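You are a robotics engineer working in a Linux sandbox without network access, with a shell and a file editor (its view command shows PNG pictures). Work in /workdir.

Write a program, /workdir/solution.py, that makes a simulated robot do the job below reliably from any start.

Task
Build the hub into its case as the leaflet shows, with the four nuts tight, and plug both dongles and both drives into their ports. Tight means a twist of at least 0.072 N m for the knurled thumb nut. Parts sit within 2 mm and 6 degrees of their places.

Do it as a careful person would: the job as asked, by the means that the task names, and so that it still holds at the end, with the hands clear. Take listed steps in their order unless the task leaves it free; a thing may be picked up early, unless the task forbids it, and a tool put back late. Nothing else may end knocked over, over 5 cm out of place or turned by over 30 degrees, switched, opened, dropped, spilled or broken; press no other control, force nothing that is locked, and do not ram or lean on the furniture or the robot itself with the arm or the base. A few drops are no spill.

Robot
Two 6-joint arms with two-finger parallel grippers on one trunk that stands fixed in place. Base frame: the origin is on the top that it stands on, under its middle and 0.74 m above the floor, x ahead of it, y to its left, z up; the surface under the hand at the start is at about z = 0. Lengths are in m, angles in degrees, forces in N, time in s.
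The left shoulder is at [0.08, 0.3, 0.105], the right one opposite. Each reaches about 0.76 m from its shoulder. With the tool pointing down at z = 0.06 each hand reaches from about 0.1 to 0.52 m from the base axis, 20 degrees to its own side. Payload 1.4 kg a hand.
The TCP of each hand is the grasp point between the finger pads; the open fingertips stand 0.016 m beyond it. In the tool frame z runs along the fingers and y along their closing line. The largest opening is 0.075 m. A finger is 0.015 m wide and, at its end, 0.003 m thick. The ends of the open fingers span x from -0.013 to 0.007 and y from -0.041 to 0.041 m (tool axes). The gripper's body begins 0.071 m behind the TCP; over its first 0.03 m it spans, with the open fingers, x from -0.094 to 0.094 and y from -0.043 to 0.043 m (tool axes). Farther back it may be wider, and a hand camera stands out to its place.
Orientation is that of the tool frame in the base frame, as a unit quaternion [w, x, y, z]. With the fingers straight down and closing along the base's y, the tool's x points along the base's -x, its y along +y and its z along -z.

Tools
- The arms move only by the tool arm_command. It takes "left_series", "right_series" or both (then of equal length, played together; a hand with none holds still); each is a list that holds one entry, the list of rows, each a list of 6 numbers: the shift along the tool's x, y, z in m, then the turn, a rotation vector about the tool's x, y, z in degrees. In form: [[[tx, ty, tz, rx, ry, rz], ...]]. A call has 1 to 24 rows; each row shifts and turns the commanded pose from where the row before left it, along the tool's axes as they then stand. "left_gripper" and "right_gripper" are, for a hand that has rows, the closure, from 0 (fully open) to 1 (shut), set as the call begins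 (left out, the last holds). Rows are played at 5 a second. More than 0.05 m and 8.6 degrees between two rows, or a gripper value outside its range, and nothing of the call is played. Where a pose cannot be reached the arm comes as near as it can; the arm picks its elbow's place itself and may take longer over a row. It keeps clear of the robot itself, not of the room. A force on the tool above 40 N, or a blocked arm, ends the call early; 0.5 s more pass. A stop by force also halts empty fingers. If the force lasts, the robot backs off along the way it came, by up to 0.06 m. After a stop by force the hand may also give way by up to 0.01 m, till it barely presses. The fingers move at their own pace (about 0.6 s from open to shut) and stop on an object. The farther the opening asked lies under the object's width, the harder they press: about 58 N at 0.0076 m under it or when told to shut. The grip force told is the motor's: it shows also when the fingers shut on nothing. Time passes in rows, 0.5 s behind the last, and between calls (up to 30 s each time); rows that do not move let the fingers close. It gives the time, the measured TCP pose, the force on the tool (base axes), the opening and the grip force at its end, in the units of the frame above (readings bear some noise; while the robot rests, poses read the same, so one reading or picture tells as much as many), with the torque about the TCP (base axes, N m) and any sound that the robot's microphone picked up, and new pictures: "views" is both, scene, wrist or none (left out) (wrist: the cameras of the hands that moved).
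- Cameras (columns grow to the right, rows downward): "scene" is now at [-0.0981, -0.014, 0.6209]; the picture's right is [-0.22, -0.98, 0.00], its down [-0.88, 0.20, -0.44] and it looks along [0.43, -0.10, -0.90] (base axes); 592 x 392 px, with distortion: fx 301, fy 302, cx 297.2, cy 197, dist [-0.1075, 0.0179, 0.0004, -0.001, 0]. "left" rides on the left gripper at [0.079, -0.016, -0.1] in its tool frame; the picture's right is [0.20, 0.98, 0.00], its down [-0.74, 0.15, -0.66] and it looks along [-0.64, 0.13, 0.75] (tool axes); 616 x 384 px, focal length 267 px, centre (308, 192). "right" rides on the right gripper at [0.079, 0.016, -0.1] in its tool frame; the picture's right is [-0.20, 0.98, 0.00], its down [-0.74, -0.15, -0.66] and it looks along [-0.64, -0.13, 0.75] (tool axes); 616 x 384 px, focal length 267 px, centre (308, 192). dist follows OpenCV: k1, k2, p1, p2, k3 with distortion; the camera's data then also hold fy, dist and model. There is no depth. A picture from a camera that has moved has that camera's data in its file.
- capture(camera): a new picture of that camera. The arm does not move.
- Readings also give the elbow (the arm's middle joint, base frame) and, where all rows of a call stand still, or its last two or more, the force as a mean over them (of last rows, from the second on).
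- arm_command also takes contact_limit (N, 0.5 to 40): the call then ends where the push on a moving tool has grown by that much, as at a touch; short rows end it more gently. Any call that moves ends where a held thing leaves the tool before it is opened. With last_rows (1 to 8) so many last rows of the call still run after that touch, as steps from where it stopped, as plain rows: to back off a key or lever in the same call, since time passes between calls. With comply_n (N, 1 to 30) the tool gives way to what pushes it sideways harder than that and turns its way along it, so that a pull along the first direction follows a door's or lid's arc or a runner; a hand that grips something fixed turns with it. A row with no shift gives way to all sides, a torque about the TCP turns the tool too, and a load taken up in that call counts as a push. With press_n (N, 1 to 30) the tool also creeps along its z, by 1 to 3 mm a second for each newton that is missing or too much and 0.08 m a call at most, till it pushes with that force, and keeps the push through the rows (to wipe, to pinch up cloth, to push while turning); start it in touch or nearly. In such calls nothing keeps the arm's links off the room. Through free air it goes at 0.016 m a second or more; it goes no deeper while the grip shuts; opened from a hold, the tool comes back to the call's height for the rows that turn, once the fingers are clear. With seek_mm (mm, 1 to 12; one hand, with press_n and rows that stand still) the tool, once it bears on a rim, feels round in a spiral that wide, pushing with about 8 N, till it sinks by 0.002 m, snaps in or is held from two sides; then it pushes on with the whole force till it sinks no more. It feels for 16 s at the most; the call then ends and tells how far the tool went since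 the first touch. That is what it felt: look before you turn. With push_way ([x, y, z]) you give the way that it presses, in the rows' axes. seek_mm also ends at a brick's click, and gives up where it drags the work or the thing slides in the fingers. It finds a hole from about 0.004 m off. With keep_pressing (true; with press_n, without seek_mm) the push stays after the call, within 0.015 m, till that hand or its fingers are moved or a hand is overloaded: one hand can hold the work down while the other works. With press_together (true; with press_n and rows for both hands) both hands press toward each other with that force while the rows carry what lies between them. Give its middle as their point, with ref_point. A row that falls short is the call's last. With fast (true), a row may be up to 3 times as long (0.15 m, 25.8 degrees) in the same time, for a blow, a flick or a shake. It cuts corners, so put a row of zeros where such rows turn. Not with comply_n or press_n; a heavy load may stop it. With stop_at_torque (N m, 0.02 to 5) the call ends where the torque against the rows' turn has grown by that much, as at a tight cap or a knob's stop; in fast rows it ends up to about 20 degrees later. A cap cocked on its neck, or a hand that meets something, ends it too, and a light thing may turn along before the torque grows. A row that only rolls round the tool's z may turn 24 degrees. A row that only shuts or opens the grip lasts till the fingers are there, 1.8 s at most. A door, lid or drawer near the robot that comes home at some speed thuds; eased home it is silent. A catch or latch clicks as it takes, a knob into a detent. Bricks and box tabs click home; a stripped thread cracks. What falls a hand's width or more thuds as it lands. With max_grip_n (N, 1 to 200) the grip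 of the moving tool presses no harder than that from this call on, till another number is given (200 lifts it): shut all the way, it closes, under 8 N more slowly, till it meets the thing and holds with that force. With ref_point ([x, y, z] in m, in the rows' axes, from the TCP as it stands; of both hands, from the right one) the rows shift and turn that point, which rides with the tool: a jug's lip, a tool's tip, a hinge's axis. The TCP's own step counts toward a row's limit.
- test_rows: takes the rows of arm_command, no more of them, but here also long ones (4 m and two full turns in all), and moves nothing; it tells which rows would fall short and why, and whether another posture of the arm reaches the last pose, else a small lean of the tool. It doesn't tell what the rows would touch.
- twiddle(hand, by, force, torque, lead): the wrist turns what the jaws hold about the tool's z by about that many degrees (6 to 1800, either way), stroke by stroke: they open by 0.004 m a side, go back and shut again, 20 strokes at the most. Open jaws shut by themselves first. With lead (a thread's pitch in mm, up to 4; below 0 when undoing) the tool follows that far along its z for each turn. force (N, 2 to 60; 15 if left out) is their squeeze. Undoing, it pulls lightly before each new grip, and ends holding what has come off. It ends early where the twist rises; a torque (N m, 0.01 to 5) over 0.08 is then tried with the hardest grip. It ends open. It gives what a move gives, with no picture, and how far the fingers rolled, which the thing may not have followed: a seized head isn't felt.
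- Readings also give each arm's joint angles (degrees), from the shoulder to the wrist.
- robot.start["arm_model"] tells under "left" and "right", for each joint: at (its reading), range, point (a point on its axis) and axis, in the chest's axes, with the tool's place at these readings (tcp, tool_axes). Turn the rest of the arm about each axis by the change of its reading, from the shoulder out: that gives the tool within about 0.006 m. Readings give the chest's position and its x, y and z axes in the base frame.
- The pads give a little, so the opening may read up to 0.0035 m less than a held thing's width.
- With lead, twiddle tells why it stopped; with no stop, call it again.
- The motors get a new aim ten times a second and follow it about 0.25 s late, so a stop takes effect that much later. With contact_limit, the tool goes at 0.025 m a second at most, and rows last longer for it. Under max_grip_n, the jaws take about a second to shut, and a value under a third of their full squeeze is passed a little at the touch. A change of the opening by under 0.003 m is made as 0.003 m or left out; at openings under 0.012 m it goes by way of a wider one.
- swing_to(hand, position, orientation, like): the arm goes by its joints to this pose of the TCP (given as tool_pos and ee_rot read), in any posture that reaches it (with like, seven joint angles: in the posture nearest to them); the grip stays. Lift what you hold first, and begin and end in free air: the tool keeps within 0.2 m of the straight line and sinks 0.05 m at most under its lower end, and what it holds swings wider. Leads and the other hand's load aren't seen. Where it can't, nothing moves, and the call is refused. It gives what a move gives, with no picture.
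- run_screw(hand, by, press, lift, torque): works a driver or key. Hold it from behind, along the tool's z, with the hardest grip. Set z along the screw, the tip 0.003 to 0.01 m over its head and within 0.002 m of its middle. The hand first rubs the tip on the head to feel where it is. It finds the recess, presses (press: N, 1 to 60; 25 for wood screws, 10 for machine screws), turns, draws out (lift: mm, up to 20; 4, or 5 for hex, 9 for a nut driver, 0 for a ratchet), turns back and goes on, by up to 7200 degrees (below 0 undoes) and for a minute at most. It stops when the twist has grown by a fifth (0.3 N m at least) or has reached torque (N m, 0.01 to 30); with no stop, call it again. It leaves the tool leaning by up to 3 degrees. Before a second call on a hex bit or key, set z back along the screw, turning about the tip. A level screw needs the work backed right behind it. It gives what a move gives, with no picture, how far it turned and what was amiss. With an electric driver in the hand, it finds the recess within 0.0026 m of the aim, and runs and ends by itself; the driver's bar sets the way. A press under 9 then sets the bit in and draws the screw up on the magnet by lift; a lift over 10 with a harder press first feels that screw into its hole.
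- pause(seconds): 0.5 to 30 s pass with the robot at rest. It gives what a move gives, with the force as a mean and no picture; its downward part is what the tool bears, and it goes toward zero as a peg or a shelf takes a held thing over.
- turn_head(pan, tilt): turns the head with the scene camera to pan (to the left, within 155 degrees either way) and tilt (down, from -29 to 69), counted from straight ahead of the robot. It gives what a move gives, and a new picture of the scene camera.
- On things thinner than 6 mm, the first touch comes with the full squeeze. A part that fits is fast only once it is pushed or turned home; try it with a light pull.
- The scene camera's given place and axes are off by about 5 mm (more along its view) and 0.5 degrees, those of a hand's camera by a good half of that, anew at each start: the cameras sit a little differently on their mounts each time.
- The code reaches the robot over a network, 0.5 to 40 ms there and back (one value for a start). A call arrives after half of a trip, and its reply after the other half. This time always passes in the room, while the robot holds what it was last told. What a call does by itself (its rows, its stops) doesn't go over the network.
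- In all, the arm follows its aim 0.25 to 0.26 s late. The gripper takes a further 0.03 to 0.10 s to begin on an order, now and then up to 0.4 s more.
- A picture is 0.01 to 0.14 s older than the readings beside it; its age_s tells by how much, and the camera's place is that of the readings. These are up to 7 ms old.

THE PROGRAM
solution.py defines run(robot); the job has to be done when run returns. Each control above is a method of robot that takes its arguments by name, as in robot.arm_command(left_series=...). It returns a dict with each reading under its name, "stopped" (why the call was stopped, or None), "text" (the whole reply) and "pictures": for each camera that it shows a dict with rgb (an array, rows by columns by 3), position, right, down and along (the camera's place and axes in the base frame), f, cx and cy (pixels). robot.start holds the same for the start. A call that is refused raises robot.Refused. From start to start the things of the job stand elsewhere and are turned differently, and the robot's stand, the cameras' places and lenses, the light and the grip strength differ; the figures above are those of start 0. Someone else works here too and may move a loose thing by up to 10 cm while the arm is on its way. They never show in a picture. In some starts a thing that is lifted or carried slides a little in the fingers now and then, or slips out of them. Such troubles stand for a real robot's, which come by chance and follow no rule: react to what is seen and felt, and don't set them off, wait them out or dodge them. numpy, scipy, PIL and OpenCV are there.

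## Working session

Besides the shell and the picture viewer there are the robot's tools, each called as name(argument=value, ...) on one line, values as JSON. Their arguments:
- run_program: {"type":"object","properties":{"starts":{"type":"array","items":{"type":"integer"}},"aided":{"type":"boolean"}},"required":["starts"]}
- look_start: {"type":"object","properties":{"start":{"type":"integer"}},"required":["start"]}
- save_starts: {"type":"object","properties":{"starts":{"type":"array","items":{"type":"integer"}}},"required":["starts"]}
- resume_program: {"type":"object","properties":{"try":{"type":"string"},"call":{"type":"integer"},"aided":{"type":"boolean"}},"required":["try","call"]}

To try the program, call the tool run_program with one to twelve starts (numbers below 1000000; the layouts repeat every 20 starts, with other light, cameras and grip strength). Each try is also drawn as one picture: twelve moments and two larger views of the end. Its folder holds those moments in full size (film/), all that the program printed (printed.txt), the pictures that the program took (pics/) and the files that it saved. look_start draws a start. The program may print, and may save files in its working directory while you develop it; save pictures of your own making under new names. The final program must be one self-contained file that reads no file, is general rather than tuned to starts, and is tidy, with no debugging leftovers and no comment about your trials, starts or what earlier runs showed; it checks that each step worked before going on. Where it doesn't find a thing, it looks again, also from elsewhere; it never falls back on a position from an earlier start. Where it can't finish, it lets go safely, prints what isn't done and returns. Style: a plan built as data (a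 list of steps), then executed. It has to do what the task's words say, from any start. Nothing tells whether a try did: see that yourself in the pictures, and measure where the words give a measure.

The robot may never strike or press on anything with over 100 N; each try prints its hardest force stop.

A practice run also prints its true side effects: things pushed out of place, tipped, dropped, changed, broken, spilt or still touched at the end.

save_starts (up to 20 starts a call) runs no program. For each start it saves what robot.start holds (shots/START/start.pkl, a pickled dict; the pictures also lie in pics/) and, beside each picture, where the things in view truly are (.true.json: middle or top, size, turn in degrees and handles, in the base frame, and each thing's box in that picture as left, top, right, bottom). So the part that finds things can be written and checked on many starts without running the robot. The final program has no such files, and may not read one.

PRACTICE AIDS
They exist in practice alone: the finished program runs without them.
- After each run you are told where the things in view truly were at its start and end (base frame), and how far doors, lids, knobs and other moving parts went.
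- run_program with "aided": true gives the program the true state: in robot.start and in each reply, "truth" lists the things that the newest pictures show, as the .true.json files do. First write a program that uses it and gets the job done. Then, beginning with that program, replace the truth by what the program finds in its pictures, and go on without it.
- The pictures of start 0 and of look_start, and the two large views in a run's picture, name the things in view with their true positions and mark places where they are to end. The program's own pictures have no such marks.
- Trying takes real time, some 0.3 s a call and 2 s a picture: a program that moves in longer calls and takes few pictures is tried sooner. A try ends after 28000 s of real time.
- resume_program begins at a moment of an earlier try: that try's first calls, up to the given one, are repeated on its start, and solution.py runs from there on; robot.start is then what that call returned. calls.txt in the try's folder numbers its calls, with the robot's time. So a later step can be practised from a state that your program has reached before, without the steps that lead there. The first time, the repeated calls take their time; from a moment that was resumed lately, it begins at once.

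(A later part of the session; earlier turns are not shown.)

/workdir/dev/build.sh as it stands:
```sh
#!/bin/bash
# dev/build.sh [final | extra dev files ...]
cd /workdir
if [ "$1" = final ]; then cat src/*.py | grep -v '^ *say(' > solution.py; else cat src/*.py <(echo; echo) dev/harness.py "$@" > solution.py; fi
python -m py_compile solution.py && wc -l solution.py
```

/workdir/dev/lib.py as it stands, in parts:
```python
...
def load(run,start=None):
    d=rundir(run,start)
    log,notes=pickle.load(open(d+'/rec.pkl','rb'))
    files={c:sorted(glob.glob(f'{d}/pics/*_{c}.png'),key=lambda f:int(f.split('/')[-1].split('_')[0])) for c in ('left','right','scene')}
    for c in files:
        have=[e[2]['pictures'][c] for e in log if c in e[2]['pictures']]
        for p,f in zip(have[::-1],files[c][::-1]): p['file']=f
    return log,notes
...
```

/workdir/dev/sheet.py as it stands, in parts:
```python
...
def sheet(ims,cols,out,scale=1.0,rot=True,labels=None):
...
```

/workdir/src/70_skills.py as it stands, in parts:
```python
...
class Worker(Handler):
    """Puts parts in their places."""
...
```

run_program(starts=[224,225,226,227,228,229,230,231,232,233,234,235])

```text
start 224: the program ran to its end; ended at 2187 s after 1150 calls; force stops 0; side effects: none; picture: runs/047_start224/film.png
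truly, at the start (base frame, m): soldered hub middle [0.371, 0.18, 0.028], turned -90.0 degrees; case cover middle [0.371, -0.09, 0.026], turned -90.0 degrees; knurled thumb nut middle [0.49, 0.249, 0.015], turned -107.0 degrees; knurled thumb nut middle [0.34, 0.253, 0.015], turned -151.0 degrees; short dongle middle [0.449, 0.155, 0.023], turned -90.0 degrees; long drive middle [0.437, -0.11, 0.023], turned -90.0 degrees; short dongle middle [0.449, -0.065, 0.023], turned -90.0 degrees; long drive middle [0.437, 0.2, 0.023], turned -90.0 degrees; yellow towel middle [0.361, 0.431, 0.022], its own corners [[0.413, 0.542, 0.007], [0.317, 0.53, 0.001], [0.3, 0.473, 0.009], [0.439, 0.339, 0.001]], 20% lying open; teal t-shirt middle [0.318, -0.529, 0.046], its own corners (two of the hem, then the upper outer ends) [[0.219, -0.486, 0.002], [0.251, -0.505, 0.001], [0.221, -0.569, 0.03], [0.221, -0.554, 0.004]], the middle of its top edge [0.376, -0.55, 0.078], 12% lying open; case bottom middle [0.361, 0.045, 0.043], turned -90.0 degrees; case kit board middle [0.371, 0.045, 0.015], turned -90.0 degrees; hub case leaflet middle [0.635, 0.068, 0.133], turned -89.0 degrees
truly, at the end (base frame, m): soldered hub middle [0.361, 0.045, 0.044], turned -90.0 degrees; case cover middle [0.361, 0.045, 0.055], turned -90.0 degrees; knurled thumb nut middle [0.338, 0.022, 0.061], turned -167.0 degrees; short dongle middle [0.349, 0.079, 0.044], turned 180.0 degrees; long drive middle [0.373, 0.091, 0.044], turned 180.0 degrees; short dongle middle [0.373, 0.011, 0.044], turned 0.0 degrees; long drive middle [0.349, -0.001, 0.044], turned 0.0 degrees; teal t-shirt middle [0.318, -0.529, 0.046], its own corners (two of the hem, then the upper outer ends) [[0.219, -0.486, 0.002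], [0.251, -0.505, 0.001], [0.221, -0.569, 0.03], [0.221, -0.554, 0.004]], the middle of its top edge [0.376, -0.55, 0.078], 12% lying open; yellow towel middle [0.361, 0.431, 0.022], its own corners [[0.413, 0.542, 0.007], [0.317, 0.53, 0.001], [0.3, 0.473, 0.009], [0.439, 0.339, 0.001]], 20% lying open

start 225: the program ran to its end; ended at 2346 s after 1266 calls; force stops 0; side effects: none; picture: runs/047_start225/film.png
truly, at the start (base frame, m): soldered hub middle [0.321, 0.18, 0.028], turned -90.0 degrees; case cover middle [0.321, -0.09, 0.026], turned -90.0 degrees; knurled thumb nut middle [0.412, -0.196, 0.005], turned -113.0 degrees; knurled thumb nut middle [0.28, -0.079, 0.015], turned 51.0 degrees; short dongle middle [0.399, 0.155, 0.023], turned -90.0 degrees; long drive middle [0.387, -0.11, 0.023], turned -90.0 degrees; short dongle middle [0.399, -0.065, 0.023], turned -90.0 degrees; long drive middle [0.387, 0.2, 0.023], turned -90.0 degrees; yellow towel middle [0.311, 0.431, 0.022], its own corners [[0.363, 0.542, 0.007], [0.267, 0.53, 0.001], [0.25, 0.473, 0.009], [0.389, 0.339, 0.001]], 20% lying open; teal t-shirt middle [0.268, -0.529, 0.046], its own corners (two of the hem, then the upper outer ends) [[0.169, -0.486, 0.002], [0.201, -0.505, 0.001], [0.171, -0.569, 0.03], [0.171, -0.554, 0.004]], the middle of its top edge [0.326, -0.55, 0.078], 12% lying open; case bottom middle [0.311, 0.045, 0.043], turned -90.0 degrees; case kit board middle [0.321, 0.045, 0.015], turned -90.0 degrees; hub case leaflet middle [0.591, 0.047, 0.133], turned -91.0 degrees
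truly, at the end (base frame, m): soldered hub middle [0.311, 0.046, 0.044], turned -91.0 degrees; case cover middle [0.311, 0.046, 0.055], turned -90.0 degrees; long spacer middle [0.334, 0.069, 0.047], turned 109.0 degrees; knurled thumb nut middle [0.287, 0.023, 0.061], turned 61.0 degrees; knurled thumb nut middle [0.287, 0.069, 0.061], turned 25.0 degrees; short dongle middle [0.299, 0.08, 0.044], turned 179.0 degrees; long drive middle [0.323, 0.092, 0.044], turned 179.0 degrees; short dongle middle [0.323, 0.012, 0.044], turned -1.0 degrees; long drive middle [0.299, 0.0, 0.044], turned 1.0 degrees; teal t-shirt middle [0.268, -0.529, 0.046], its own corners (two of the hem, then the upper outer ends) [[0.169, -0.486, 0.002], [0.201, -0.505, 0.001], [0.171, -0.569, 0.03], [0.171, -0.554, 0.004]], the middle of its top edge [0.326, -0.55, 0.078], 12% lying open; yellow towel middle [0.311, 0.431, 0.022], its own corners [[0.363, 0.542, 0.007], [0.267, 0.53, 0.001], [0.25, 0.473, 0.009], [0.389, 0.339, 0.001]], 20% lying open; case bottom middle [0.311, 0.046, 0.043], turned -90.0 degrees

start 226: the program ran to its end; ended at 2390 s after 1278 calls; force stops 0; side effects: none; picture: runs/047_start226/film.png
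truly, at the start (base frame, m): soldered hub middle [0.371, 0.18, 0.028], turned -90.0 degrees; case cover middle [0.371, -0.09, 0.026], turned -90.0 degrees; long spacer middle [0.198, 0.205, 0.006], turned 129.0 degrees; knurled thumb nut middle [0.489, 0.065, 0.015], turned 50.0 degrees; knurled thumb nut middle [0.41, 0.129, 0.015], turned -80.0 degrees; knurled thumb nut middle [0.503, 0.11, 0.015], turned 29.0 degrees; short dongle middle [0.449, 0.155, 0.023], turned -90.0 degrees; long drive middle [0.437, -0.11, 0.023], turned -90.0 degrees; short dongle middle [0.449, -0.065, 0.023], turned -90.0 degrees; long drive middle [0.437, 0.2, 0.023], turned -90.0 degrees; yellow towel middle [0.361, 0.431, 0.022], its own corners [[0.413, 0.542, 0.007], [0.317, 0.53, 0.001], [0.3, 0.473, 0.009], [0.439, 0.339, 0.001]], 20% lying open; teal t-shirt middle [0.318, -0.529, 0.046], its own corners (two of the hem, then the upper outer ends) [[0.219, -0.486, 0.002], [0.251, -0.505, 0.001], [0.221, -0.569, 0.03], [0.221, -0.554, 0.004]], the middle of its top edge [0.376, -0.55, 0.078], 12% lying open; case bottom middle [0.361, 0.045, 0.043], turned -90.0 degrees; case kit board middle [0.371, 0.045, 0.015], turned -90.0 degrees; hub case leaflet middle [0.65, 0.035, 0.133], turned -90.0 degrees
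truly, at the end (base frame, m): soldered hub middle [0.361, 0.045, 0.044], turned -90.0 degrees; case cover middle [0.361, 0.045, 0.055], turned -90.0 degrees; knurled thumb nut middle [0.384, 0.022, 0.061], turned -33.0 degrees; knurled thumb nut middle [0.384, 0.069, 0.061], turned -18.0 degrees; knurled thumb nut middle [0.337, 0.022, 0.061], turned -85.0 degrees; knurled thumb nut middle [0.337, 0.069, 0.061], turned 12.0 degrees; short dongle middle [0.349, 0.079, 0.044], turned 180.0 degrees; long drive middle [0.373, 0.091, 0.044], turned 180.0 degrees; short dongle middle [0.373, 0.011, 0.044], turned 0.0 degrees; long drive middle [0.349, 0.0, 0.044], turned 0.0 degrees; teal t-shirt middle [0.318, -0.529, 0.046], its own corners (two of the hem, then the upper outer ends) [[0.219, -0.486, 0.002], [0.251, -0.505, 0.001], [0.221, -0.569, 0.03], [0.221, -0.554, 0.004]], the middle of its top edge [0.376, -0.55, 0.078], 12% lying open; yellow towel middle [0.361, 0.431, 0.022], its own corners [[0.413, 0.542, 0.007], [0.317, 0.53, 0.001], [0.3, 0.473, 0.009], [0.439, 0.339, 0.001]], 20% lying open

start 227: the program ran to its end; ended at 2479 s after 1309 calls; force stops 0; side effects: none; picture: runs/047_start227/film.png
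truly, at the start (base frame, m): soldered hub middle [0.371, 0.13, 0.028], turned -90.0 degrees; case cover middle [0.371, -0.14, 0.026], turned -90.0 degrees; knurled thumb nut middle [0.451, 0.207, 0.015], turned -100.0 degrees; short dongle middle [0.449, 0.105, 0.023], turned -90.0 degrees; long drive middle [0.437, -0.16, 0.023], turned -90.0 degrees; short dongle middle [0.449, -0.115, 0.023], turned -90.0 degrees; long drive middle [0.437, 0.15, 0.023], turned -90.0 degrees; yellow towel middle [0.361, 0.381, 0.022], its own corners [[0.413, 0.492, 0.007], [0.317, 0.48, 0.001], [0.3, 0.423, 0.009], [0.439, 0.289, 0.001]], 20% lying open; teal t-shirt middle [0.318, -0.579, 0.046], its own corners (two of the hem, then the upper outer ends) [[0.219, -0.536, 0.002], [0.251, -0.555, 0.001], [0.221, -0.619, 0.03], [0.221, -0.604, 0.004]], the middle of its top edge [0.376, -0.6, 0.078], 12% lying open; case bottom middle [0.361, -0.005, 0.043], turned -90.0 degrees; case kit board middle [0.371, -0.005, 0.015], turned -90.0 degrees; hub case leaflet middle [0.643, -0.021, 0.133], turned -89.0 degrees
truly, at the end (base frame, m): soldered hub middle [0.361, -0.004, 0.044], turned -90.0 degrees; case cover middle [0.362, -0.004, 0.055], turned -90.0 degrees; short spacer middle [0.338, -0.027, 0.036], turned -159.0 degrees; long spacer middle [0.385, -0.027, 0.047], turned 46.0 degrees; long spacer middle [0.338, -0.027, 0.047], turned 116.0 degrees; knurled thumb nut middle [0.384, 0.02, 0.061], turned 75.0 degrees; knurled thumb nut middle [0.338, 0.02, 0.061], turned 165.0 degrees; knurled thumb nut middle [0.384, -0.027, 0.061], turned 12.0 degrees; knurled thumb nut middle [0.338, -0.027, 0.061], turned -106.0 degrees; short dongle middle [0.35, 0.03, 0.044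], turned 180.0 degrees; long drive middle [0.373, 0.042, 0.044], turned 180.0 degrees; short dongle middle [0.373, -0.038, 0.044], turned 0.0 degrees; long drive middle [0.35, -0.05, 0.044], turned 1.0 degrees; teal t-shirt middle [0.318, -0.579, 0.046], its own corners (two of the hem, then the upper outer ends) [[0.219, -0.536, 0.002], [0.251, -0.555, 0.001], [0.221, -0.619, 0.03], [0.221, -0.604, 0.004]], the middle of its top edge [0.376, -0.6, 0.078], 12% lying open; yellow towel middle [0.361, 0.381, 0.022], its own corners [[0.413, 0.492, 0.007], [0.317, 0.48, 0.001], [0.3, 0.423, 0.009], [0.439, 0.289, 0.001]], 20% lying open; blue test lead middle [0.393, 0.82, 0.002]

start 228: the program ran to its end; ended at 3859 s after 1780 calls; force stops 0; side effects: none; picture: runs/047_start228/film.png
truly, at the start (base frame, m): soldered hub middle [0.321, 0.23, 0.028], turned -90.0 degrees; case cover middle [0.321, -0.04, 0.026], turned -90.0 degrees; knurled thumb nut middle [0.441, -0.118, 0.015], turned 109.0 degrees; knurled thumb nut middle [0.437, 0.273, 0.015], turned -2.0 degrees; short dongle middle [0.399, 0.205, 0.023], turned -90.0 degrees; long drive middle [0.387, -0.06, 0.023], turned -90.0 degrees; short dongle middle [0.399, -0.015, 0.023], turned -90.0 degrees; long drive middle [0.387, 0.25, 0.023], turned -90.0 degrees; yellow towel middle [0.311, 0.481, 0.022], its own corners [[0.363, 0.592, 0.007], [0.267, 0.58, 0.001], [0.25, 0.523, 0.009], [0.389, 0.389, 0.001]], 20% lying open; teal t-shirt middle [0.268, -0.479, 0.046], its own corners (two of the hem, then the upper outer ends) [[0.169, -0.436, 0.002], [0.201, -0.455, 0.001], [0.171, -0.519, 0.03], [0.171, -0.504, 0.004]], the middle of its top edge [0.326, -0.5,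 0.078], 12% lying open; case bottom middle [0.311, 0.095, 0.043], turned -90.0 degrees; case kit board middle [0.321, 0.095, 0.015], turned -90.0 degrees; hub case leaflet middle [0.589, 0.106, 0.133], turned -91.0 degrees
truly, at the end (base frame, m): soldered hub middle [0.311, 0.095, 0.044], turned -91.0 degrees; case cover middle [0.311, 0.095, 0.055], turned -91.0 degrees; short spacer middle [0.288, 0.118, 0.036], turned 97.0 degrees; long spacer middle [0.334, 0.072, 0.047], turned -14.0 degrees; short spacer middle [0.334, 0.072, 0.036], turned -62.0 degrees; long spacer middle [0.287, 0.072, 0.047], turned -112.0 degrees; short spacer middle [0.335, 0.118, 0.036], turned -7.0 degrees; long spacer middle [0.335, 0.118, 0.047], turned -23.0 degrees; knurled thumb nut middle [0.334, 0.071, 0.061], turned -156.0 degrees; knurled thumb nut middle [0.288, 0.072, 0.061], turned 60.0 degrees; knurled thumb nut middle [0.313, 0.084, 0.061], turned -78.0 degrees; short dongle middle [0.399, 0.205, 0.023], turned -90.0 degrees; long drive middle [0.387, -0.06, 0.023], turned -90.0 degrees; short dongle middle [0.399, -0.015, 0.023], turned -90.0 degrees; long drive middle [0.387, 0.25, 0.023], turned -90.0 degrees; teal t-shirt middle [0.268, -0.479, 0.046], its own corners (two of the hem, then the upper outer ends) [[0.169, -0.436, 0.002], [0.201, -0.455, 0.001], [0.171, -0.519, 0.03], [0.171, -0.504, 0.004]], the middle of its top edge [0.326, -0.5, 0.078], 12% lying open
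Stopped: the nut is not to be found.
Not done: screw nut, plug_in dongle, plug_in dongle, plug_in red drive, plug_in blue drive

start 229: the program ran to its end; ended at 2460 s after 1250 calls; force stops 0; side effects: none; picture: runs/047_start229/film.png
truly, at the start (base frame, m): soldered hub middle [0.371, 0.08, 0.028], turned -90.0 degrees; case cover middle [0.371, -0.19, 0.026], turned -90.0 degrees; knurled thumb nut middle [0.407, 0.187, 0.005], turned -136.0 degrees; knurled thumb nut middle [0.364, 0.176, 0.006], turned -151.0 degrees; knurled thumb nut middle [0.46, -0.253, 0.015], turned 3.0 degrees; knurled thumb nut middle [0.504, -0.081, 0.015], turned -164.0 degrees; short dongle middle [0.449, 0.055, 0.023], turned -90.0 degrees; long drive middle [0.437, -0.21, 0.023], turned -90.0 degrees; short dongle middle [0.449, -0.165, 0.023], turned -90.0 degrees; long drive middle [0.437, 0.1, 0.023], turned -90.0 degrees; yellow towel middle [0.361, 0.331, 0.022], its own corners [[0.413, 0.442, 0.007], [0.317, 0.43, 0.001], [0.3, 0.373, 0.009], [0.439, 0.239, 0.001]], 20% lying open; case bottom middle [0.361, -0.055, 0.043], turned -90.0 degrees; case kit board middle [0.371, -0.055, 0.015], turned -90.0 degrees; teal t-shirt middle [0.318, -0.629, 0.046], its own corners (two of the hem, then the upper outer ends) [[0.219, -0.586, 0.002], [0.251, -0.605, 0.001], [0.221, -0.669, 0.03], [0.221, -0.654, 0.004]], the middle of its top edge [0.376, -0.65, 0.078], 12% lying open; hub case leaflet middle [0.644, -0.034, 0.133], turned -89.0 degrees
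truly, at the end (base frame, m): soldered hub middle [0.361, -0.057, 0.044], turned -90.0 degrees; case cover middle [0.361, -0.057, 0.055], turned -90.0 degrees; long spacer middle [0.337, -0.08, 0.047], turned -1.0 degrees; short spacer middle [0.384, -0.033, 0.036], turned -28.0 degrees; long spacer middle [0.384, -0.033, 0.047], turned 111.0 degrees; short spacer middle [0.337, -0.033, 0.036], turned -27.0 degrees; long spacer middle [0.338, -0.033, 0.047], turned 69.0 degrees; long spacer middle [0.384, -0.079, 0.047], turned -53.0 degrees; knurled thumb nut middle [0.384, -0.033, 0.061], turned 87.0 degrees; knurled thumb nut middle [0.384, -0.08, 0.061], turned 60.0 degrees; knurled thumb nut middle [0.337, -0.08, 0.061], turned 45.0 degrees; knurled thumb nut middle [0.337, -0.033, 0.061], turned -17.0 degrees; short dongle middle [0.349, -0.023, 0.044], turned 180.0 degrees; long drive middle [0.373, -0.011, 0.044], turned 180.0 degrees; short dongle middle [0.373, -0.09, 0.044], turned 0.0 degrees; long drive middle [0.349, -0.102, 0.044], turned 0.0 degrees

start 230: the program ran to its end; ended at 2424 s after 1292 calls; force stops 0; side effects: none; picture: runs/047_start230/film.png
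truly, at the start (base frame, m): soldered hub middle [0.371, 0.13, 0.028], turned -90.0 degrees; case cover middle [0.371, -0.14, 0.026], turned -90.0 degrees; long spacer middle [0.214, 0.172, 0.003], turned 151.0 degrees; knurled thumb nut middle [0.396, -0.19, 0.015], turned -60.0 degrees; knurled thumb nut middle [0.33, 0.048, 0.015], turned -126.0 degrees; knurled thumb nut middle [0.391, -0.094, 0.015], turned 94.0 degrees; short dongle middle [0.449, 0.105, 0.023], turned -90.0 degrees; long drive middle [0.437, -0.16, 0.023], turned -90.0 degrees; short dongle middle [0.449, -0.115, 0.023], turned -90.0 degrees; long drive middle [0.437, 0.15, 0.023], turned -90.0 degrees; yellow towel middle [0.361, 0.381, 0.022], its own corners [[0.413, 0.492, 0.007], [0.317, 0.48, 0.001], [0.3, 0.423, 0.009], [0.439, 0.289, 0.001]], 20% lying open; teal t-shirt middle [0.318, -0.579, 0.046], its own corners (two of the hem, then the upper outer ends) [[0.219, -0.536, 0.002], [0.251, -0.555, 0.001], [0.221, -0.619, 0.03], [0.221, -0.604, 0.004]], the middle of its top edge [0.376, -0.6, 0.078], 12% lying open; case bottom middle [0.361, -0.005, 0.043], turned -90.0 degrees; case kit board middle [0.371, -0.005, 0.015], turned -90.0 degrees; hub case leaflet middle [0.642, -0.009, 0.133], turned -89.0 degrees
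truly, at the end (base frame, m): soldered hub middle [0.36, -0.006, 0.044], turned -90.0 degrees; case cover middle [0.361, -0.006, 0.055], turned -90.0 degrees; short spacer middle [0.337, -0.029, 0.036], turned -152.0 degrees; long spacer middle [0.384, -0.029, 0.047], turned -154.0 degrees; long spacer middle [0.338, -0.029, 0.047], turned 180.0 degrees; knurled thumb nut middle [0.337, -0.029, 0.061], turned -15.0 degrees; knurled thumb nut middle [0.384, -0.029, 0.061], turned -151.0 degrees; knurled thumb nut middle [0.337, 0.018, 0.061], turned 147.0 degrees; knurled thumb nut middle [0.384, 0.018, 0.061], turned 149.0 degrees; short dongle middle [0.349, 0.028, 0.044], turned 180.0 degrees; long drive middle [0.373, 0.04, 0.044], turned 180.0 degrees; short dongle middle [0.372, -0.04, 0.044], turned 0.0 degrees; long drive middle [0.349, -0.052, 0.045], turned 1.0 degrees; teal t-shirt middle [0.318, -0.579, 0.046], its own corners (two of the hem, then the upper outer ends) [[0.219, -0.536, 0.002], [0.251, -0.555, 0.001], [0.221, -0.619, 0.03], [0.221, -0.604, 0.004]], the middle of its top edge [0.376, -0.6, 0.078], 12% lying open; yellow towel middle [0.361, 0.381, 0.022], its own corners [[0.413, 0.492, 0.007], [0.317, 0.48, 0.001], [0.3, 0.423, 0.009], [0.439, 0.289, 0.001]], 20% lying open; blue test lead middle [0.393, 0.82, 0.002]

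start 231: the program ran to its end; ended at 2143 s after 1168 calls; force stops 0; side effects: none; picture: runs/047_start231/film.png
truly, at the start (base frame, m): soldered hub middle [0.271, 0.08, 0.028], turned -90.0 degrees; case cover middle [0.271, -0.19, 0.026], turned -90.0 degrees; knurled thumb nut middle [0.233, -0.186, 0.015], turned -10.0 degrees; knurled thumb nut middle [0.243, -0.232, 0.015], turned 67.0 degrees; knurled thumb nut middle [0.406, -0.247, 0.015], turned -22.0 degrees; short dongle middle [0.349, 0.055, 0.023], turned -90.0 degrees; long drive middle [0.337, -0.21, 0.023], turned -90.0 degrees; short dongle middle [0.349, -0.165, 0.023], turned -90.0 degrees; long drive middle [0.337, 0.1, 0.023], turned -90.0 degrees; yellow towel middle [0.261, 0.331, 0.022], its own corners [[0.313, 0.442, 0.007], [0.217, 0.43, 0.001], [0.2, 0.373, 0.009], [0.339, 0.239, 0.001]], 20% lying open; hub case leaflet middle [0.536, -0.061, 0.133], turned -91.0 degrees; case bottom middle [0.261, -0.055, 0.043], turned -90.0 degrees; case kit board middle [0.271, -0.055, 0.015], turned -90.0 degrees; teal t-shirt middle [0.218, -0.629, 0.046], its own corners (two of the hem, then the upper outer ends) [[0.119, -0.586, 0.002], [0.151, -0.605, 0.001], [0.121, -0.669, 0.03], [0.121, -0.654, 0.004]], the middle of its top edge [0.276, -0.65, 0.078], 12% lying open
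truly, at the end (base frame, m): soldered hub middle [0.26, -0.056, 0.044], turned -90.0 degrees; case cover middle [0.26, -0.056, 0.055], turned -90.0 degrees; short spacer middle [0.237, -0.033, 0.036], turned 165.0 degrees; short spacer middle [0.283, -0.033, 0.036], turned -26.0 degrees; long spacer middle [0.284, -0.033, 0.047], turned -112.0 degrees; long spacer middle [0.237, -0.033, 0.047], turned -110.0 degrees; long spacer middle [0.284, -0.079, 0.047], turned 155.0 degrees; knurled thumb nut middle [0.237, -0.032, 0.061], turned 75.0 degrees; knurled thumb nut middle [0.284, -0.079, 0.061], turned -76.0 degrees; knurled thumb nut middle [0.237, -0.079, 0.061], turned -168.0 degrees; knurled thumb nut middle [0.284, -0.032, 0.061], turned -28.0 degrees; short dongle middle [0.249, -0.022, 0.044], turned -180.0 degrees; long drive middle [0.272, -0.01, 0.044], turned 180.0 degrees; short dongle middle [0.272, -0.09, 0.044], turned 0.0 degrees; long drive middle [0.249, -0.102, 0.044], turned 1.0 degrees; yellow towel middle [0.261, 0.331, 0.022], its own corners [[0.313, 0.442, 0.007], [0.217, 0.43, 0.001], [0.2, 0.373, 0.009], [0.339, 0.239, 0.001]], 20% lying open

start 232: the program ran to its end; ended at 2277 s after 1222 calls; force stops 0; side effects: none; picture: runs/047_start232/film.png
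truly, at the start (base frame, m): soldered hub middle [0.271, 0.18, 0.028], turned -90.0 degrees; case cover middle [0.271, -0.09, 0.026], turned -90.0 degrees; knurled thumb nut middle [0.231, 0.127, 0.015], turned 30.0 degrees; knurled thumb nut middle [0.392, 0.033, 0.015], turned -53.0 degrees; knurled thumb nut middle [0.266, -0.018, 0.015], turned 177.0 degrees; knurled thumb nut middle [0.228, -0.004, 0.015], turned -177.0 degrees; short dongle middle [0.349, 0.155, 0.023], turned -90.0 degrees; long drive middle [0.337, -0.11, 0.023], turned -90.0 degrees; short dongle middle [0.349, -0.065, 0.023], turned -90.0 degrees; long drive middle [0.337, 0.2, 0.023], turned -90.0 degrees; yellow towel middle [0.261, 0.431, 0.022], its own corners [[0.313, 0.542, 0.007], [0.217, 0.53, 0.001], [0.2, 0.473, 0.009], [0.339, 0.339, 0.001]], 20% lying open; hub case leaflet middle [0.543, 0.069, 0.133], turned -91.0 degrees; teal t-shirt middle [0.218, -0.529, 0.046], its own corners (two of the hem, then the upper outer ends) [[0.119, -0.486, 0.002], [0.151, -0.505, 0.001], [0.121, -0.569, 0.03], [0.121, -0.554, 0.004]], the middle of its top edge [0.276, -0.55, 0.078], 12% lying open; case bottom middle [0.261, 0.045, 0.043], turned -90.0 degrees; case kit board middle [0.271, 0.045, 0.015], turned -90.0 degrees
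truly, at the end (base frame, m): soldered hub middle [0.261, 0.047, 0.044], turned -90.0 degrees; case cover middle [0.261, 0.047, 0.055], turned -90.0 degrees; long spacer middle [0.238, 0.024, 0.047], turned -172.0 degrees; long spacer middle [0.238, 0.07, 0.047], turned -89.0 degrees; knurled thumb nut middle [0.237, 0.024, 0.061], turned 45.0 degrees; knurled thumb nut middle [0.284, 0.07, 0.061], turned -33.0 degrees; knurled thumb nut middle [0.284, 0.024, 0.061], turned -135.0 degrees; knurled thumb nut middle [0.237, 0.07, 0.061], turned -88.0 degrees; short dongle middle [0.249, 0.081, 0.044], turned 180.0 degrees; long drive middle [0.273, 0.093, 0.044], turned 180.0 degrees; short dongle middle [0.273, 0.013, 0.044], turned 0.0 degrees; long drive middle [0.249, 0.001, 0.044], turned 0.0 degrees; teal t-shirt middle [0.218, -0.529, 0.046], its own corners (two of the hem, then the upper outer ends) [[0.119, -0.486, 0.002], [0.151, -0.505, 0.001], [0.121, -0.569, 0.03], [0.121, -0.554, 0.004]], the middle of its top edge [0.276, -0.55, 0.078], 12% lying open; yellow towel middle [0.261, 0.431, 0.022], its own corners [[0.313, 0.542, 0.007], [0.217, 0.53, 0.001], [0.2, 0.473, 0.009], [0.339, 0.339, 0.001]], 20% lying open; case bottom middle [0.261, 0.047, 0.043], turned -90.0 degrees; case kit board middle [0.271, 0.047, 0.015], turned -90.0 degrees

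start 233: the program ran to its end; ended at 2570 s after 1351 calls; force stops 0; side effects: none; picture: runs/047_start233/film.png
truly, at the start (base frame, m): soldered hub middle [0.371, 0.03, 0.028], turned -90.0 degrees; case cover middle [0.371, -0.24, 0.026], turned -90.0 degrees; knurled thumb nut middle [0.439, -0.163, 0.015], turned 142.0 degrees; knurled thumb nut middle [0.421, -0.038, 0.015], turned -92.0 degrees; knurled thumb nut middle [0.463, 0.15, 0.006], turned 149.0 degrees; knurled thumb nut middle [0.33, -0.268, 0.015], turned 166.0 degrees; short dongle middle [0.449, 0.005, 0.023], turned -90.0 degrees; long drive middle [0.437, -0.26, 0.023], turned -90.0 degrees; short dongle middle [0.449, -0.215, 0.023], turned -90.0 degrees; long drive middle [0.437, 0.05, 0.023], turned -90.0 degrees; yellow towel middle [0.361, 0.281, 0.022], its own corners [[0.413, 0.392, 0.007], [0.317, 0.38, 0.001], [0.3, 0.323, 0.009], [0.439, 0.189, 0.001]], 20% lying open; case bottom middle [0.361, -0.105, 0.043], turned -90.0 degrees; case kit board middle [0.371, -0.105, 0.015], turned -90.0 degrees; hub case leaflet middle [0.638, -0.082, 0.133], turned -90.0 degrees; teal t-shirt middle [0.318, -0.679, 0.046], its own corners (two of the hem, then the upper outer ends) [[0.219, -0.636, 0.002], [0.251, -0.655, 0.001], [0.221, -0.719, 0.03], [0.221, -0.704, 0.004]], the middle of its top edge [0.376, -0.7, 0.078], 12% lying open
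truly, at the end (base frame, m): soldered hub middle [0.361, -0.1, 0.044], turned -90.0 degrees; case cover middle [0.361, -0.1, 0.055], turned -90.0 degrees; long spacer middle [0.337, -0.124, 0.047], turned 45.0 degrees; short spacer middle [0.384, -0.077, 0.036], turned -107.0 degrees; long spacer middle [0.384, -0.124, 0.047], turned -41.0 degrees; short spacer middle [0.337, -0.077, 0.036], turned -25.0 degrees; long spacer middle [0.337, -0.077, 0.047], turned -102.0 degrees; long spacer middle [0.384, -0.077, 0.047], turned -136.0 degrees; knurled thumb nut middle [0.337, -0.077, 0.061], turned -178.0 degrees; knurled thumb nut middle [0.384, -0.123, 0.061], turned 1.0 degrees; knurled thumb nut middle [0.384, -0.077, 0.061], turned -119.0 degrees; knurled thumb nut middle [0.337, -0.123, 0.061], turned 149.0 degrees; short dongle middle [0.348, -0.066, 0.044], turned -180.0 degrees; long drive middle [0.372, -0.054, 0.044], turned -180.0 degrees; short dongle middle [0.373, -0.134, 0.044], turned 0.0 degrees; long drive middle [0.35, -0.146, 0.044], turned 2.0 degrees

start 234: the program ran to its end; ended at 2434 s after 1292 calls; force stops 0; side effects: none; picture: runs/047_start234/film.png
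truly, at the start (base frame, m): soldered hub middle [0.371, 0.13, 0.028], turned -90.0 degrees; case cover middle [0.371, -0.14, 0.026], turned -90.0 degrees; knurled thumb nut middle [0.501, -0.167, 0.015], turned 68.0 degrees; knurled thumb nut middle [0.373, 0.188, 0.015], turned -108.0 degrees; short dongle middle [0.449, 0.105, 0.023], turned -90.0 degrees; long drive middle [0.437, -0.16, 0.023], turned -90.0 degrees; short dongle middle [0.449, -0.115, 0.023], turned -90.0 degrees; long drive middle [0.437, 0.15, 0.023], turned -90.0 degrees; yellow towel middle [0.361, 0.381, 0.022], its own corners [[0.413, 0.492, 0.007], [0.317, 0.48, 0.001], [0.3, 0.423, 0.009], [0.439, 0.289, 0.001]], 20% lying open; teal t-shirt middle [0.318, -0.579, 0.046], its own corners (two of the hem, then the upper outer ends) [[0.219, -0.536, 0.002], [0.251, -0.555, 0.001], [0.221, -0.619, 0.03], [0.221, -0.604, 0.004]], the middle of its top edge [0.376, -0.6, 0.078], 12% lying open; case bottom middle [0.361, -0.005, 0.043], turned -90.0 degrees; hub case leaflet middle [0.645, -0.106, 0.133], turned -91.0 degrees; case kit board middle [0.371, -0.005, 0.015], turned -90.0 degrees
truly, at the end (base frame, m): soldered hub middle [0.361, -0.001, 0.044], turned -90.0 degrees; case cover middle [0.361, -0.002, 0.055], turned -90.0 degrees; short spacer middle [0.337, -0.025, 0.036], turned -148.0 degrees; long spacer middle [0.384, -0.025, 0.047], turned -143.0 degrees; long spacer middle [0.337, -0.025, 0.047], turned -99.0 degrees; knurled thumb nut middle [0.384, -0.025, 0.061], turned -67.0 degrees; knurled thumb nut middle [0.337, 0.022, 0.061], turned -139.0 degrees; knurled thumb nut middle [0.384, 0.022, 0.061], turned 57.0 degrees; knurled thumb nut middle [0.337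, -0.025, 0.061], turned -106.0 degrees; short dongle middle [0.349, 0.033, 0.044], turned -180.0 degrees; long drive middle [0.373, 0.045, 0.044], turned -180.0 degrees; short dongle middle [0.373, -0.035, 0.044], turned 0.0 degrees; long drive middle [0.349, -0.047, 0.044], turned 0.0 degrees; teal t-shirt middle [0.318, -0.579, 0.046], its own corners (two of the hem, then the upper outer ends) [[0.219, -0.536, 0.002], [0.251, -0.555, 0.001], [0.221, -0.619, 0.03], [0.221, -0.604, 0.004]], the middle of its top edge [0.376, -0.6, 0.078], 12% lying open; yellow towel middle [0.361, 0.381, 0.022], its own corners [[0.413, 0.492, 0.007], [0.317, 0.48, 0.001], [0.3, 0.423, 0.009], [0.439, 0.289, 0.001]], 20% lying open; blue test lead middle [0.393, 0.82, 0.002]

start 235: the program ran to its end; ended at 2394 s after 1216 calls; force stops 0; side effects: none; picture: runs/047_start235/film.png
truly, at the start (base frame, m): soldered hub middle [0.371, 0.13, 0.028], turned -90.0 degrees; case cover middle [0.371, -0.14, 0.026], turned -90.0 degrees; knurled thumb nut middle [0.402, 0.197, 0.015], turned -92.0 degrees; knurled thumb nut middle [0.442, -0.081, 0.015], turned -90.0 degrees; short dongle middle [0.449, 0.105, 0.023], turned -90.0 degrees; long drive middle [0.437, -0.16, 0.023], turned -90.0 degrees; short dongle middle [0.449, -0.115, 0.023], turned -90.0 degrees; long drive middle [0.437, 0.15, 0.023], turned -90.0 degrees; yellow towel middle [0.361, 0.381, 0.022], its own corners [[0.413, 0.492, 0.007], [0.317, 0.48, 0.001], [0.3, 0.423, 0.009], [0.439, 0.289, 0.001]], 20% lying open; teal t-shirt middle [0.318, -0.579, 0.046], its own corners (two of the hem, then the upper outer ends) [[0.219, -0.536, 0.002], [0.251, -0.555, 0.001], [0.221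, -0.619, 0.03], [0.221, -0.604, 0.004]], the middle of its top edge [0.376, -0.6, 0.078], 12% lying open; case bottom middle [0.361, -0.005, 0.043], turned -90.0 degrees; case kit board middle [0.371, -0.005, 0.015], turned -90.0 degrees; hub case leaflet middle [0.642, 0.01, 0.133], turned -92.0 degrees
truly, at the end (base frame, m): soldered hub middle [0.361, -0.008, 0.044], turned -90.0 degrees; case cover middle [0.361, -0.008, 0.055], turned -90.0 degrees; long spacer middle [0.337, -0.031, 0.047], turned -79.0 degrees; long spacer middle [0.384, -0.031, 0.047], turned -113.0 degrees; short spacer middle [0.337, -0.031, 0.036], turned 28.0 degrees; knurled thumb nut middle [0.384, -0.031, 0.061], turned -76.0 degrees; knurled thumb nut middle [0.337, -0.031, 0.061], turned -31.0 degrees; short dongle middle [0.349, 0.026, 0.044], turned 180.0 degrees; long drive middle [0.373, 0.038, 0.044], turned 180.0 degrees; short dongle middle [0.373, -0.041, 0.044], turned 0.0 degrees; long drive middle [0.349, -0.054, 0.044], turned 0.0 degrees; teal t-shirt middle [0.318, -0.579, 0.046], its own corners (two of the hem, then the upper outer ends) [[0.219, -0.536, 0.002], [0.251, -0.555, 0.001], [0.221, -0.619, 0.03], [0.221, -0.604, 0.004]], the middle of its top edge [0.376, -0.6, 0.078], 12% lying open; yellow towel middle [0.361, 0.381, 0.022], its own corners [[0.413, 0.492, 0.007], [0.317, 0.48, 0.001], [0.3, 0.423, 0.009], [0.439, 0.289, 0.001]], 20% lying open; blue test lead middle [0.393, 0.82, 0.002]
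```

```bash
cd /workdir && cp solution.py old/final_047.py && ls runs/047_start228 && ls runs/047_start228/pics | wc -l && head -5 runs/047_start228/calls.txt | cut -c1-250 && grep -ciE 'thud|slip|left the tool|stopped' runs/047_start228/calls.txt; grep -iE 'thud|slip|left the tool|stopped' runs/047_start228/calls.txt | cut -c1-200 | head
```

```text
calls.txt
film
film.png
pics
printed.txt
solution.py
1010
1 0.8 s arm_command
2 0.8 s capture
3 2.0 s arm_command
4 2.0 s capture
5 2.9 s arm_command
0
```

View /workdir/runs/047_start228/film.png

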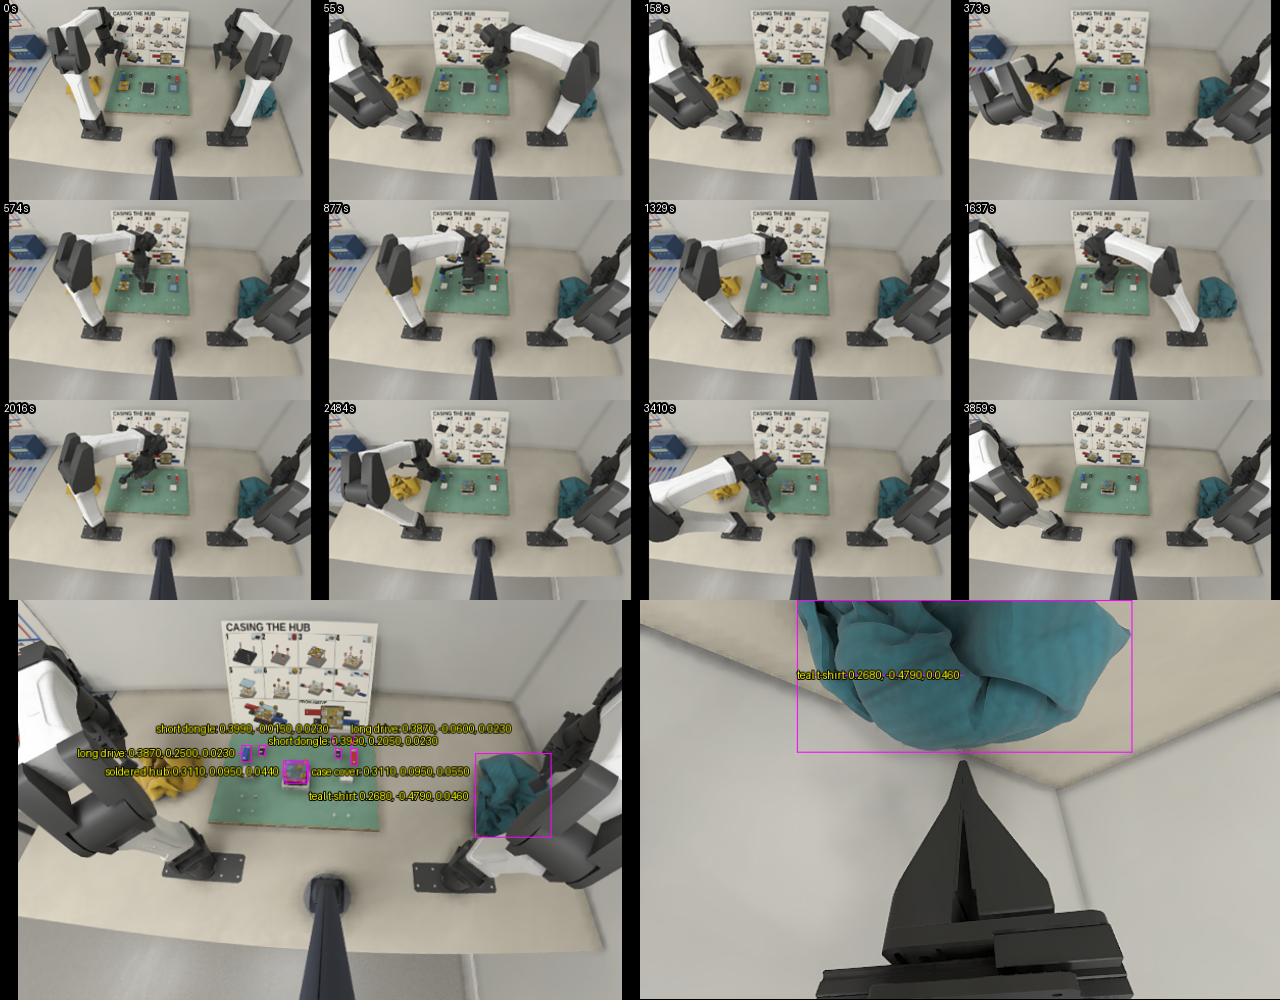

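```bash
cd /workdir && ls runs/047_start228/pics | head -6; cat dev/sheet.py; python - <<'E'
import glob,json,numpy as np
L=[l.split() for l in open('/workdir/runs/047_start228/calls.txt')]
caps=[(int(l[0]),float(l[1])) for l in L if l[3]=='capture']
fs=sorted(glob.glob('/workdir/runs/047_start228/pics/*.png'),key=lambda f:int(f.split('/')[-1].split('_')[0]))
print(len(caps),len(fs))
out=[]
for (c,t),f in zip(caps[::-1],fs[::-1]):
    j=json.load(open(f[:-4]+'.json')); out.append((c,t,f.split('/')[-1],np.round(np.array(j['position'])*1000).astype(int)))
prev=None
for o in out[::-1]:
    if 1150<o[1]<1800 and (prev is None or np.linalg.norm(o[3]-prev)>12): print(*o)
    prev=o[3]
E
```

```text
000_left.json
000_left.png
000_right.json
000_right.png
000_scene.json
000_scene.png
import sys,pickle,numpy as np,cv2
def sheet(ims,cols,out,scale=1.0,rot=True,labels=None):
    T=[]
    for i,im in enumerate(ims):
        im=np.ascontiguousarray(im[::-1,::-1] if rot else im)
        if scale!=1: im=cv2.resize(im,None,fx=scale,fy=scale,interpolation=cv2.INTER_CUBIC if scale>1 else cv2.INTER_AREA)
        if labels is not None: cv2.putText(im,str(labels[i]),(3,14),0,0.45,(255,0,255),1)
        T.append(im)
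    h=max(t.shape[0] for t in T); w=max(t.shape[1] for t in T)
    W=np.zeros((h*((len(T)+cols-1)//cols),w*cols,3),np.uint8)
    for i,t in enumerate(T): W[(i//cols)*h:(i//cols)*h+t.shape[0],(i%cols)*w:(i%cols)*w+t.shape[1]]=t
    cv2.imwrite(out,W[:,:,::-1])
502 505
593 1186.3 642_left.png [270  41 191]
607 1209.9 657_left.png [270  39 178]
713 1384.4 765_left.png [235  62 194]
716 1391.2 768_left.png [377 331 145]
725 1407.8 778_left.png [379 329 128]
730 1417.7 783_left.png [318  -5 182]
739 1431.6 792_left.png [294   3 181]
741 1433.4 794_left.png [275  13 179]
743 1434.9 796_left.png [260  30 178]
745 1437.1 798_left.png [314 -10 180]
753 1448.9 806_left.png [289  -2 180]
768 1473.9 821_left.png [316  -6 190]
776 1486.9 830_left.png [259  58 195]
778 1489.9 832_left.png [192 108 215]
780 1495.5 834_left.png [397  89 228]
782 1501.0 836_left.png [352 245 199]
785 1507.4 839_left.png [413 198 231]
789 1520.0 843_left.png [221 226 194]
791 1523.8 845_left.png [436 138 211]
793 1527.6 847_left.png [295 203 214]
796 1535.8 850_left.png [145 -48 216]
798 1539.0 852_left.png [275 -93 191]
801 1547.1 855_left.png [378 235 169]
803 1550.7 857_left.png [273 315 209]
805 1554.9 860_left.png [383 113 200]
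807 1557.7 862_left.png [378 233 169]
809 1560.5 864_left.png [436 140 212]
811 1562.8 866_left.png [384 109 195]
813 1566.4 868_left.png [274 267 191]
815 1571.8 870_left.png [278 -92 192]
818 1580.0 873_left.png [377 232 168]
821 1588.7 876_left.png [422  54 211]
823 1591.9 878_left.png [202 -74 200]
826 1600.8 881_left.png [303 245 232]
832 1618.2 887_right.png [ 350 -103  138]
838 1629.1 893_right.png [ 350 -101  120]
842 1637.8 898_right.png [400  21 182]
852 1654.4 908_right.png [387  -2 174]
854 1656.6 910_right.png [367 -16 171]
867 1680.3 923_right.png [411  41 187]
```

```bash
cd /workdir && python - <<'E'
import glob,json,numpy as np,cv2,sys
sys.path.insert(0,'dev'); from sheet import sheet
fs=sorted(glob.glob('/workdir/runs/047_start228/pics/*.png'),key=lambda f:int(f.split('/')[-1].split('_')[0]))
num=lambda f:int(f.split('/')[-1].split('_')[0])
sel=[f for f in fs if 768<=num(f)<=834]
print([num(f) for f in sel])
ims=[cv2.imread(f)[:,:,::-1][90:260,200:400] for f in sel]
sheet(ims,6,'/tmp/s.png',scale=1.3,labels=[num(f) for f in sel])
E
sed -n 714,778p runs/047_start228/calls.txt | awk '{printf "%s:%s:%s ", $1,$2,substr($4,1,3)}'
```

```text
[768, 778, 783, 790, 792, 794, 796, 798, 804, 806, 821, 830, 832, 834]
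714:1386.2:arm 715:1391.2:arm 716:1391.2:cap 717:1393.8:arm 718:1396.2:arm 719:1398.5:arm 720:1401.1:arm 721:1403.4:arm 722:1405.8:arm 723:1406.5:arm 724:1407.8:arm 725:1407.8:cap 726:1410.0:arm 727:1415.4:arm 728:1416.8:arm 729:1417.7:arm 730:1417.7:cap 731:1419.6:arm 732:1421.3:arm 733:1423.3:arm 734:1425.2:arm 735:1427.3:arm 736:1429.5:arm 737:1429.5:cap 738:1431.6:arm 739:1431.6:cap 740:1433.4:arm 741:1433.4:cap 742:1434.9:arm 743:1434.9:cap 744:1437.1:arm 745:1437.1:cap 746:1439.0:arm 747:1441.0:arm 748:1442.9:arm 749:1445.0:arm 750:1447.2:arm 751:1447.2:cap 752:1448.9:arm 753:1448.9:cap 754:1450.6:arm 755:1451.9:arm 756:1453.2:arm 757:1454.6:arm 758:1455.9:arm 759:1457.2:arm 760:1458.2:arm 761:1463.5:arm 762:1464.3:arm 763:1465.1:arm 764:1466.8:arm 765:1469.2:arm 766:1471.5:arm 767:1473.8:arm 768:1473.9:cap 769:1476.7:arm 770:1479.0:arm 771:1480.0:arm 772:1480.9:arm 773:1482.4:arm 774:1483.3:arm 775:1486.8:arm 776:1486.9:cap 777:1489.8:arm 778:1489.9:cap 
```

View /tmp/s.png

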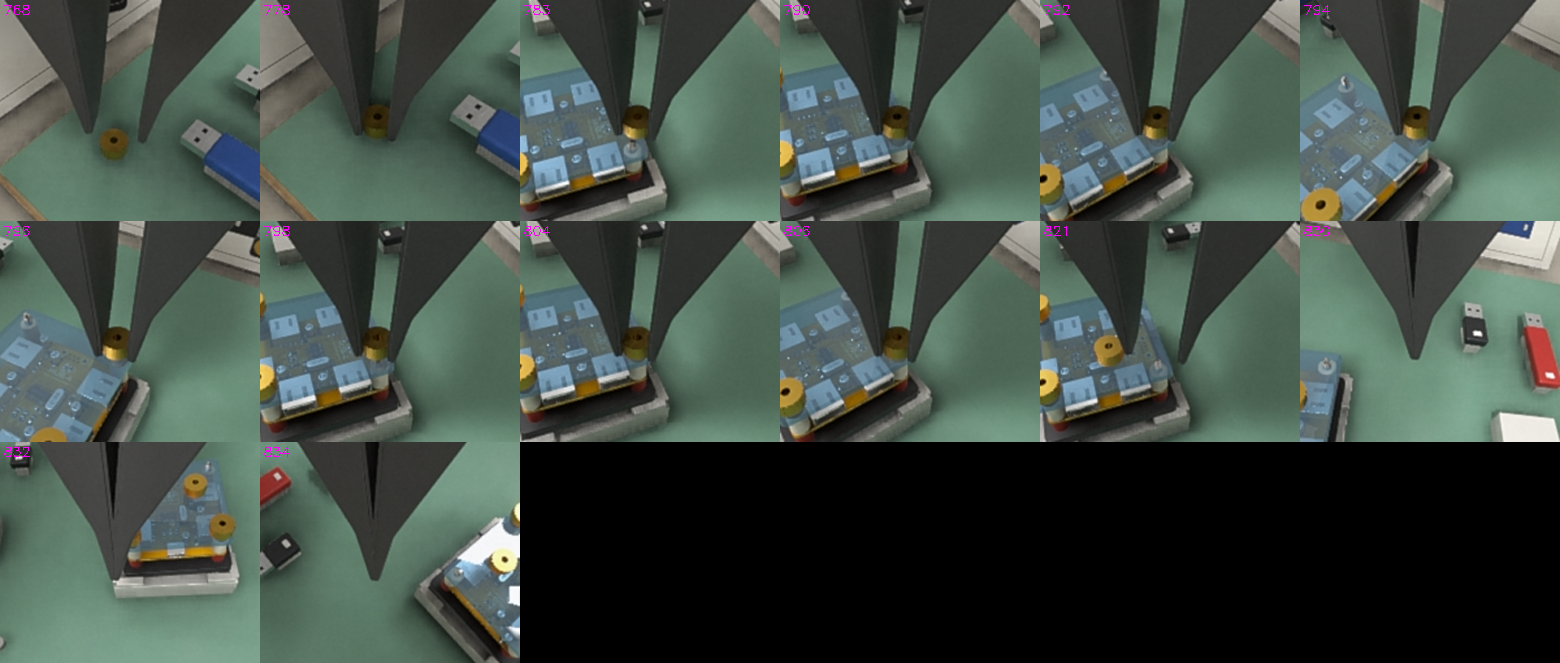

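```bash
cd /workdir && echo "STOP = 13" > /tmp/stop.py && cat > /tmp/short.py <<'E'
ATTEMPTS = 7
_co = Worker.carry_out
def _carry(self, skill, kind, seat):
    global ATTEMPTS
    ATTEMPTS = 1 if skill == 'screw' else 7
    return _co(self, skill, kind, seat)
Worker.carry_out = _carry
E
dev/build.sh /tmp/stop.py /tmp/short.py
```

```text
1961 solution.py
```

run_program(starts=[228], aided=true)

```text
start 228: the program ran to its end; ended at 1537 s after 841 calls; force stops 0; side effects: none; picture: runs/048_start228/film.png
truly, at the start (base frame, m): soldered hub middle [0.321, 0.23, 0.028], turned -90.0 degrees; case cover middle [0.321, -0.04, 0.026], turned -90.0 degrees; knurled thumb nut middle [0.441, -0.118, 0.015], turned 109.0 degrees; knurled thumb nut middle [0.437, 0.273, 0.015], turned -2.0 degrees; short dongle middle [0.399, 0.205, 0.023], turned -90.0 degrees; long drive middle [0.387, -0.06, 0.023], turned -90.0 degrees; short dongle middle [0.399, -0.015, 0.023], turned -90.0 degrees; long drive middle [0.387, 0.25, 0.023], turned -90.0 degrees; yellow towel middle [0.311, 0.481, 0.022], its own corners [[0.363, 0.592, 0.007], [0.267, 0.58, 0.001], [0.25, 0.523, 0.009], [0.389, 0.389, 0.001]], 20% lying open; teal t-shirt middle [0.268, -0.479, 0.046], its own corners (two of the hem, then the upper outer ends) [[0.169, -0.436, 0.002], [0.201, -0.455, 0.001], [0.171, -0.519, 0.03], [0.171, -0.504, 0.004]], the middle of its top edge [0.326, -0.5, 0.078], 12% lying open; case bottom middle [0.311, 0.095, 0.043], turned -90.0 degrees; case kit board middle [0.321, 0.095, 0.015], turned -90.0 degrees; hub case leaflet middle [0.589, 0.106, 0.133], turned -91.0 degrees
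truly, at the end (base frame, m): soldered hub middle [0.312, 0.095, 0.044], turned -91.0 degrees; case cover middle [0.311, 0.095, 0.055], turned -91.0 degrees; long spacer middle [0.288, 0.118, 0.047], turned 76.0 degrees; short spacer middle [0.288, 0.072, 0.036], turned 154.0 degrees; long spacer middle [0.334, 0.072, 0.047], turned 16.0 degrees; long spacer middle [0.287, 0.072, 0.047], turned -142.0 degrees; long spacer middle [0.335, 0.118, 0.047], turned -24.0 degrees; knurled thumb nut middle [0.288, 0.072, 0.061], turned 56.0 degrees; knurled thumb nut middle [0.288, 0.119, 0.061], turned -167.0 degrees; knurled thumb nut middle [0.334, 0.071, 0.061], turned 58.0 degrees; short dongle middle [0.399, 0.205, 0.023], turned -90.0 degrees; long drive middle [0.387, -0.06, 0.023], turned -90.0 degrees; short dongle middle [0.399, -0.015, 0.023], turned -90.0 degrees; long drive middle [0.387, 0.25, 0.023], turned -90.0 degrees; case bottom middle [0.311, 0.095, 0.043], turned -91.0 degrees; case kit board middle [0.321, 0.095, 0.015], turned -90.0 degrees
[690] STEP 12 screw nut [ 23.4 -23.4  29.1]
```

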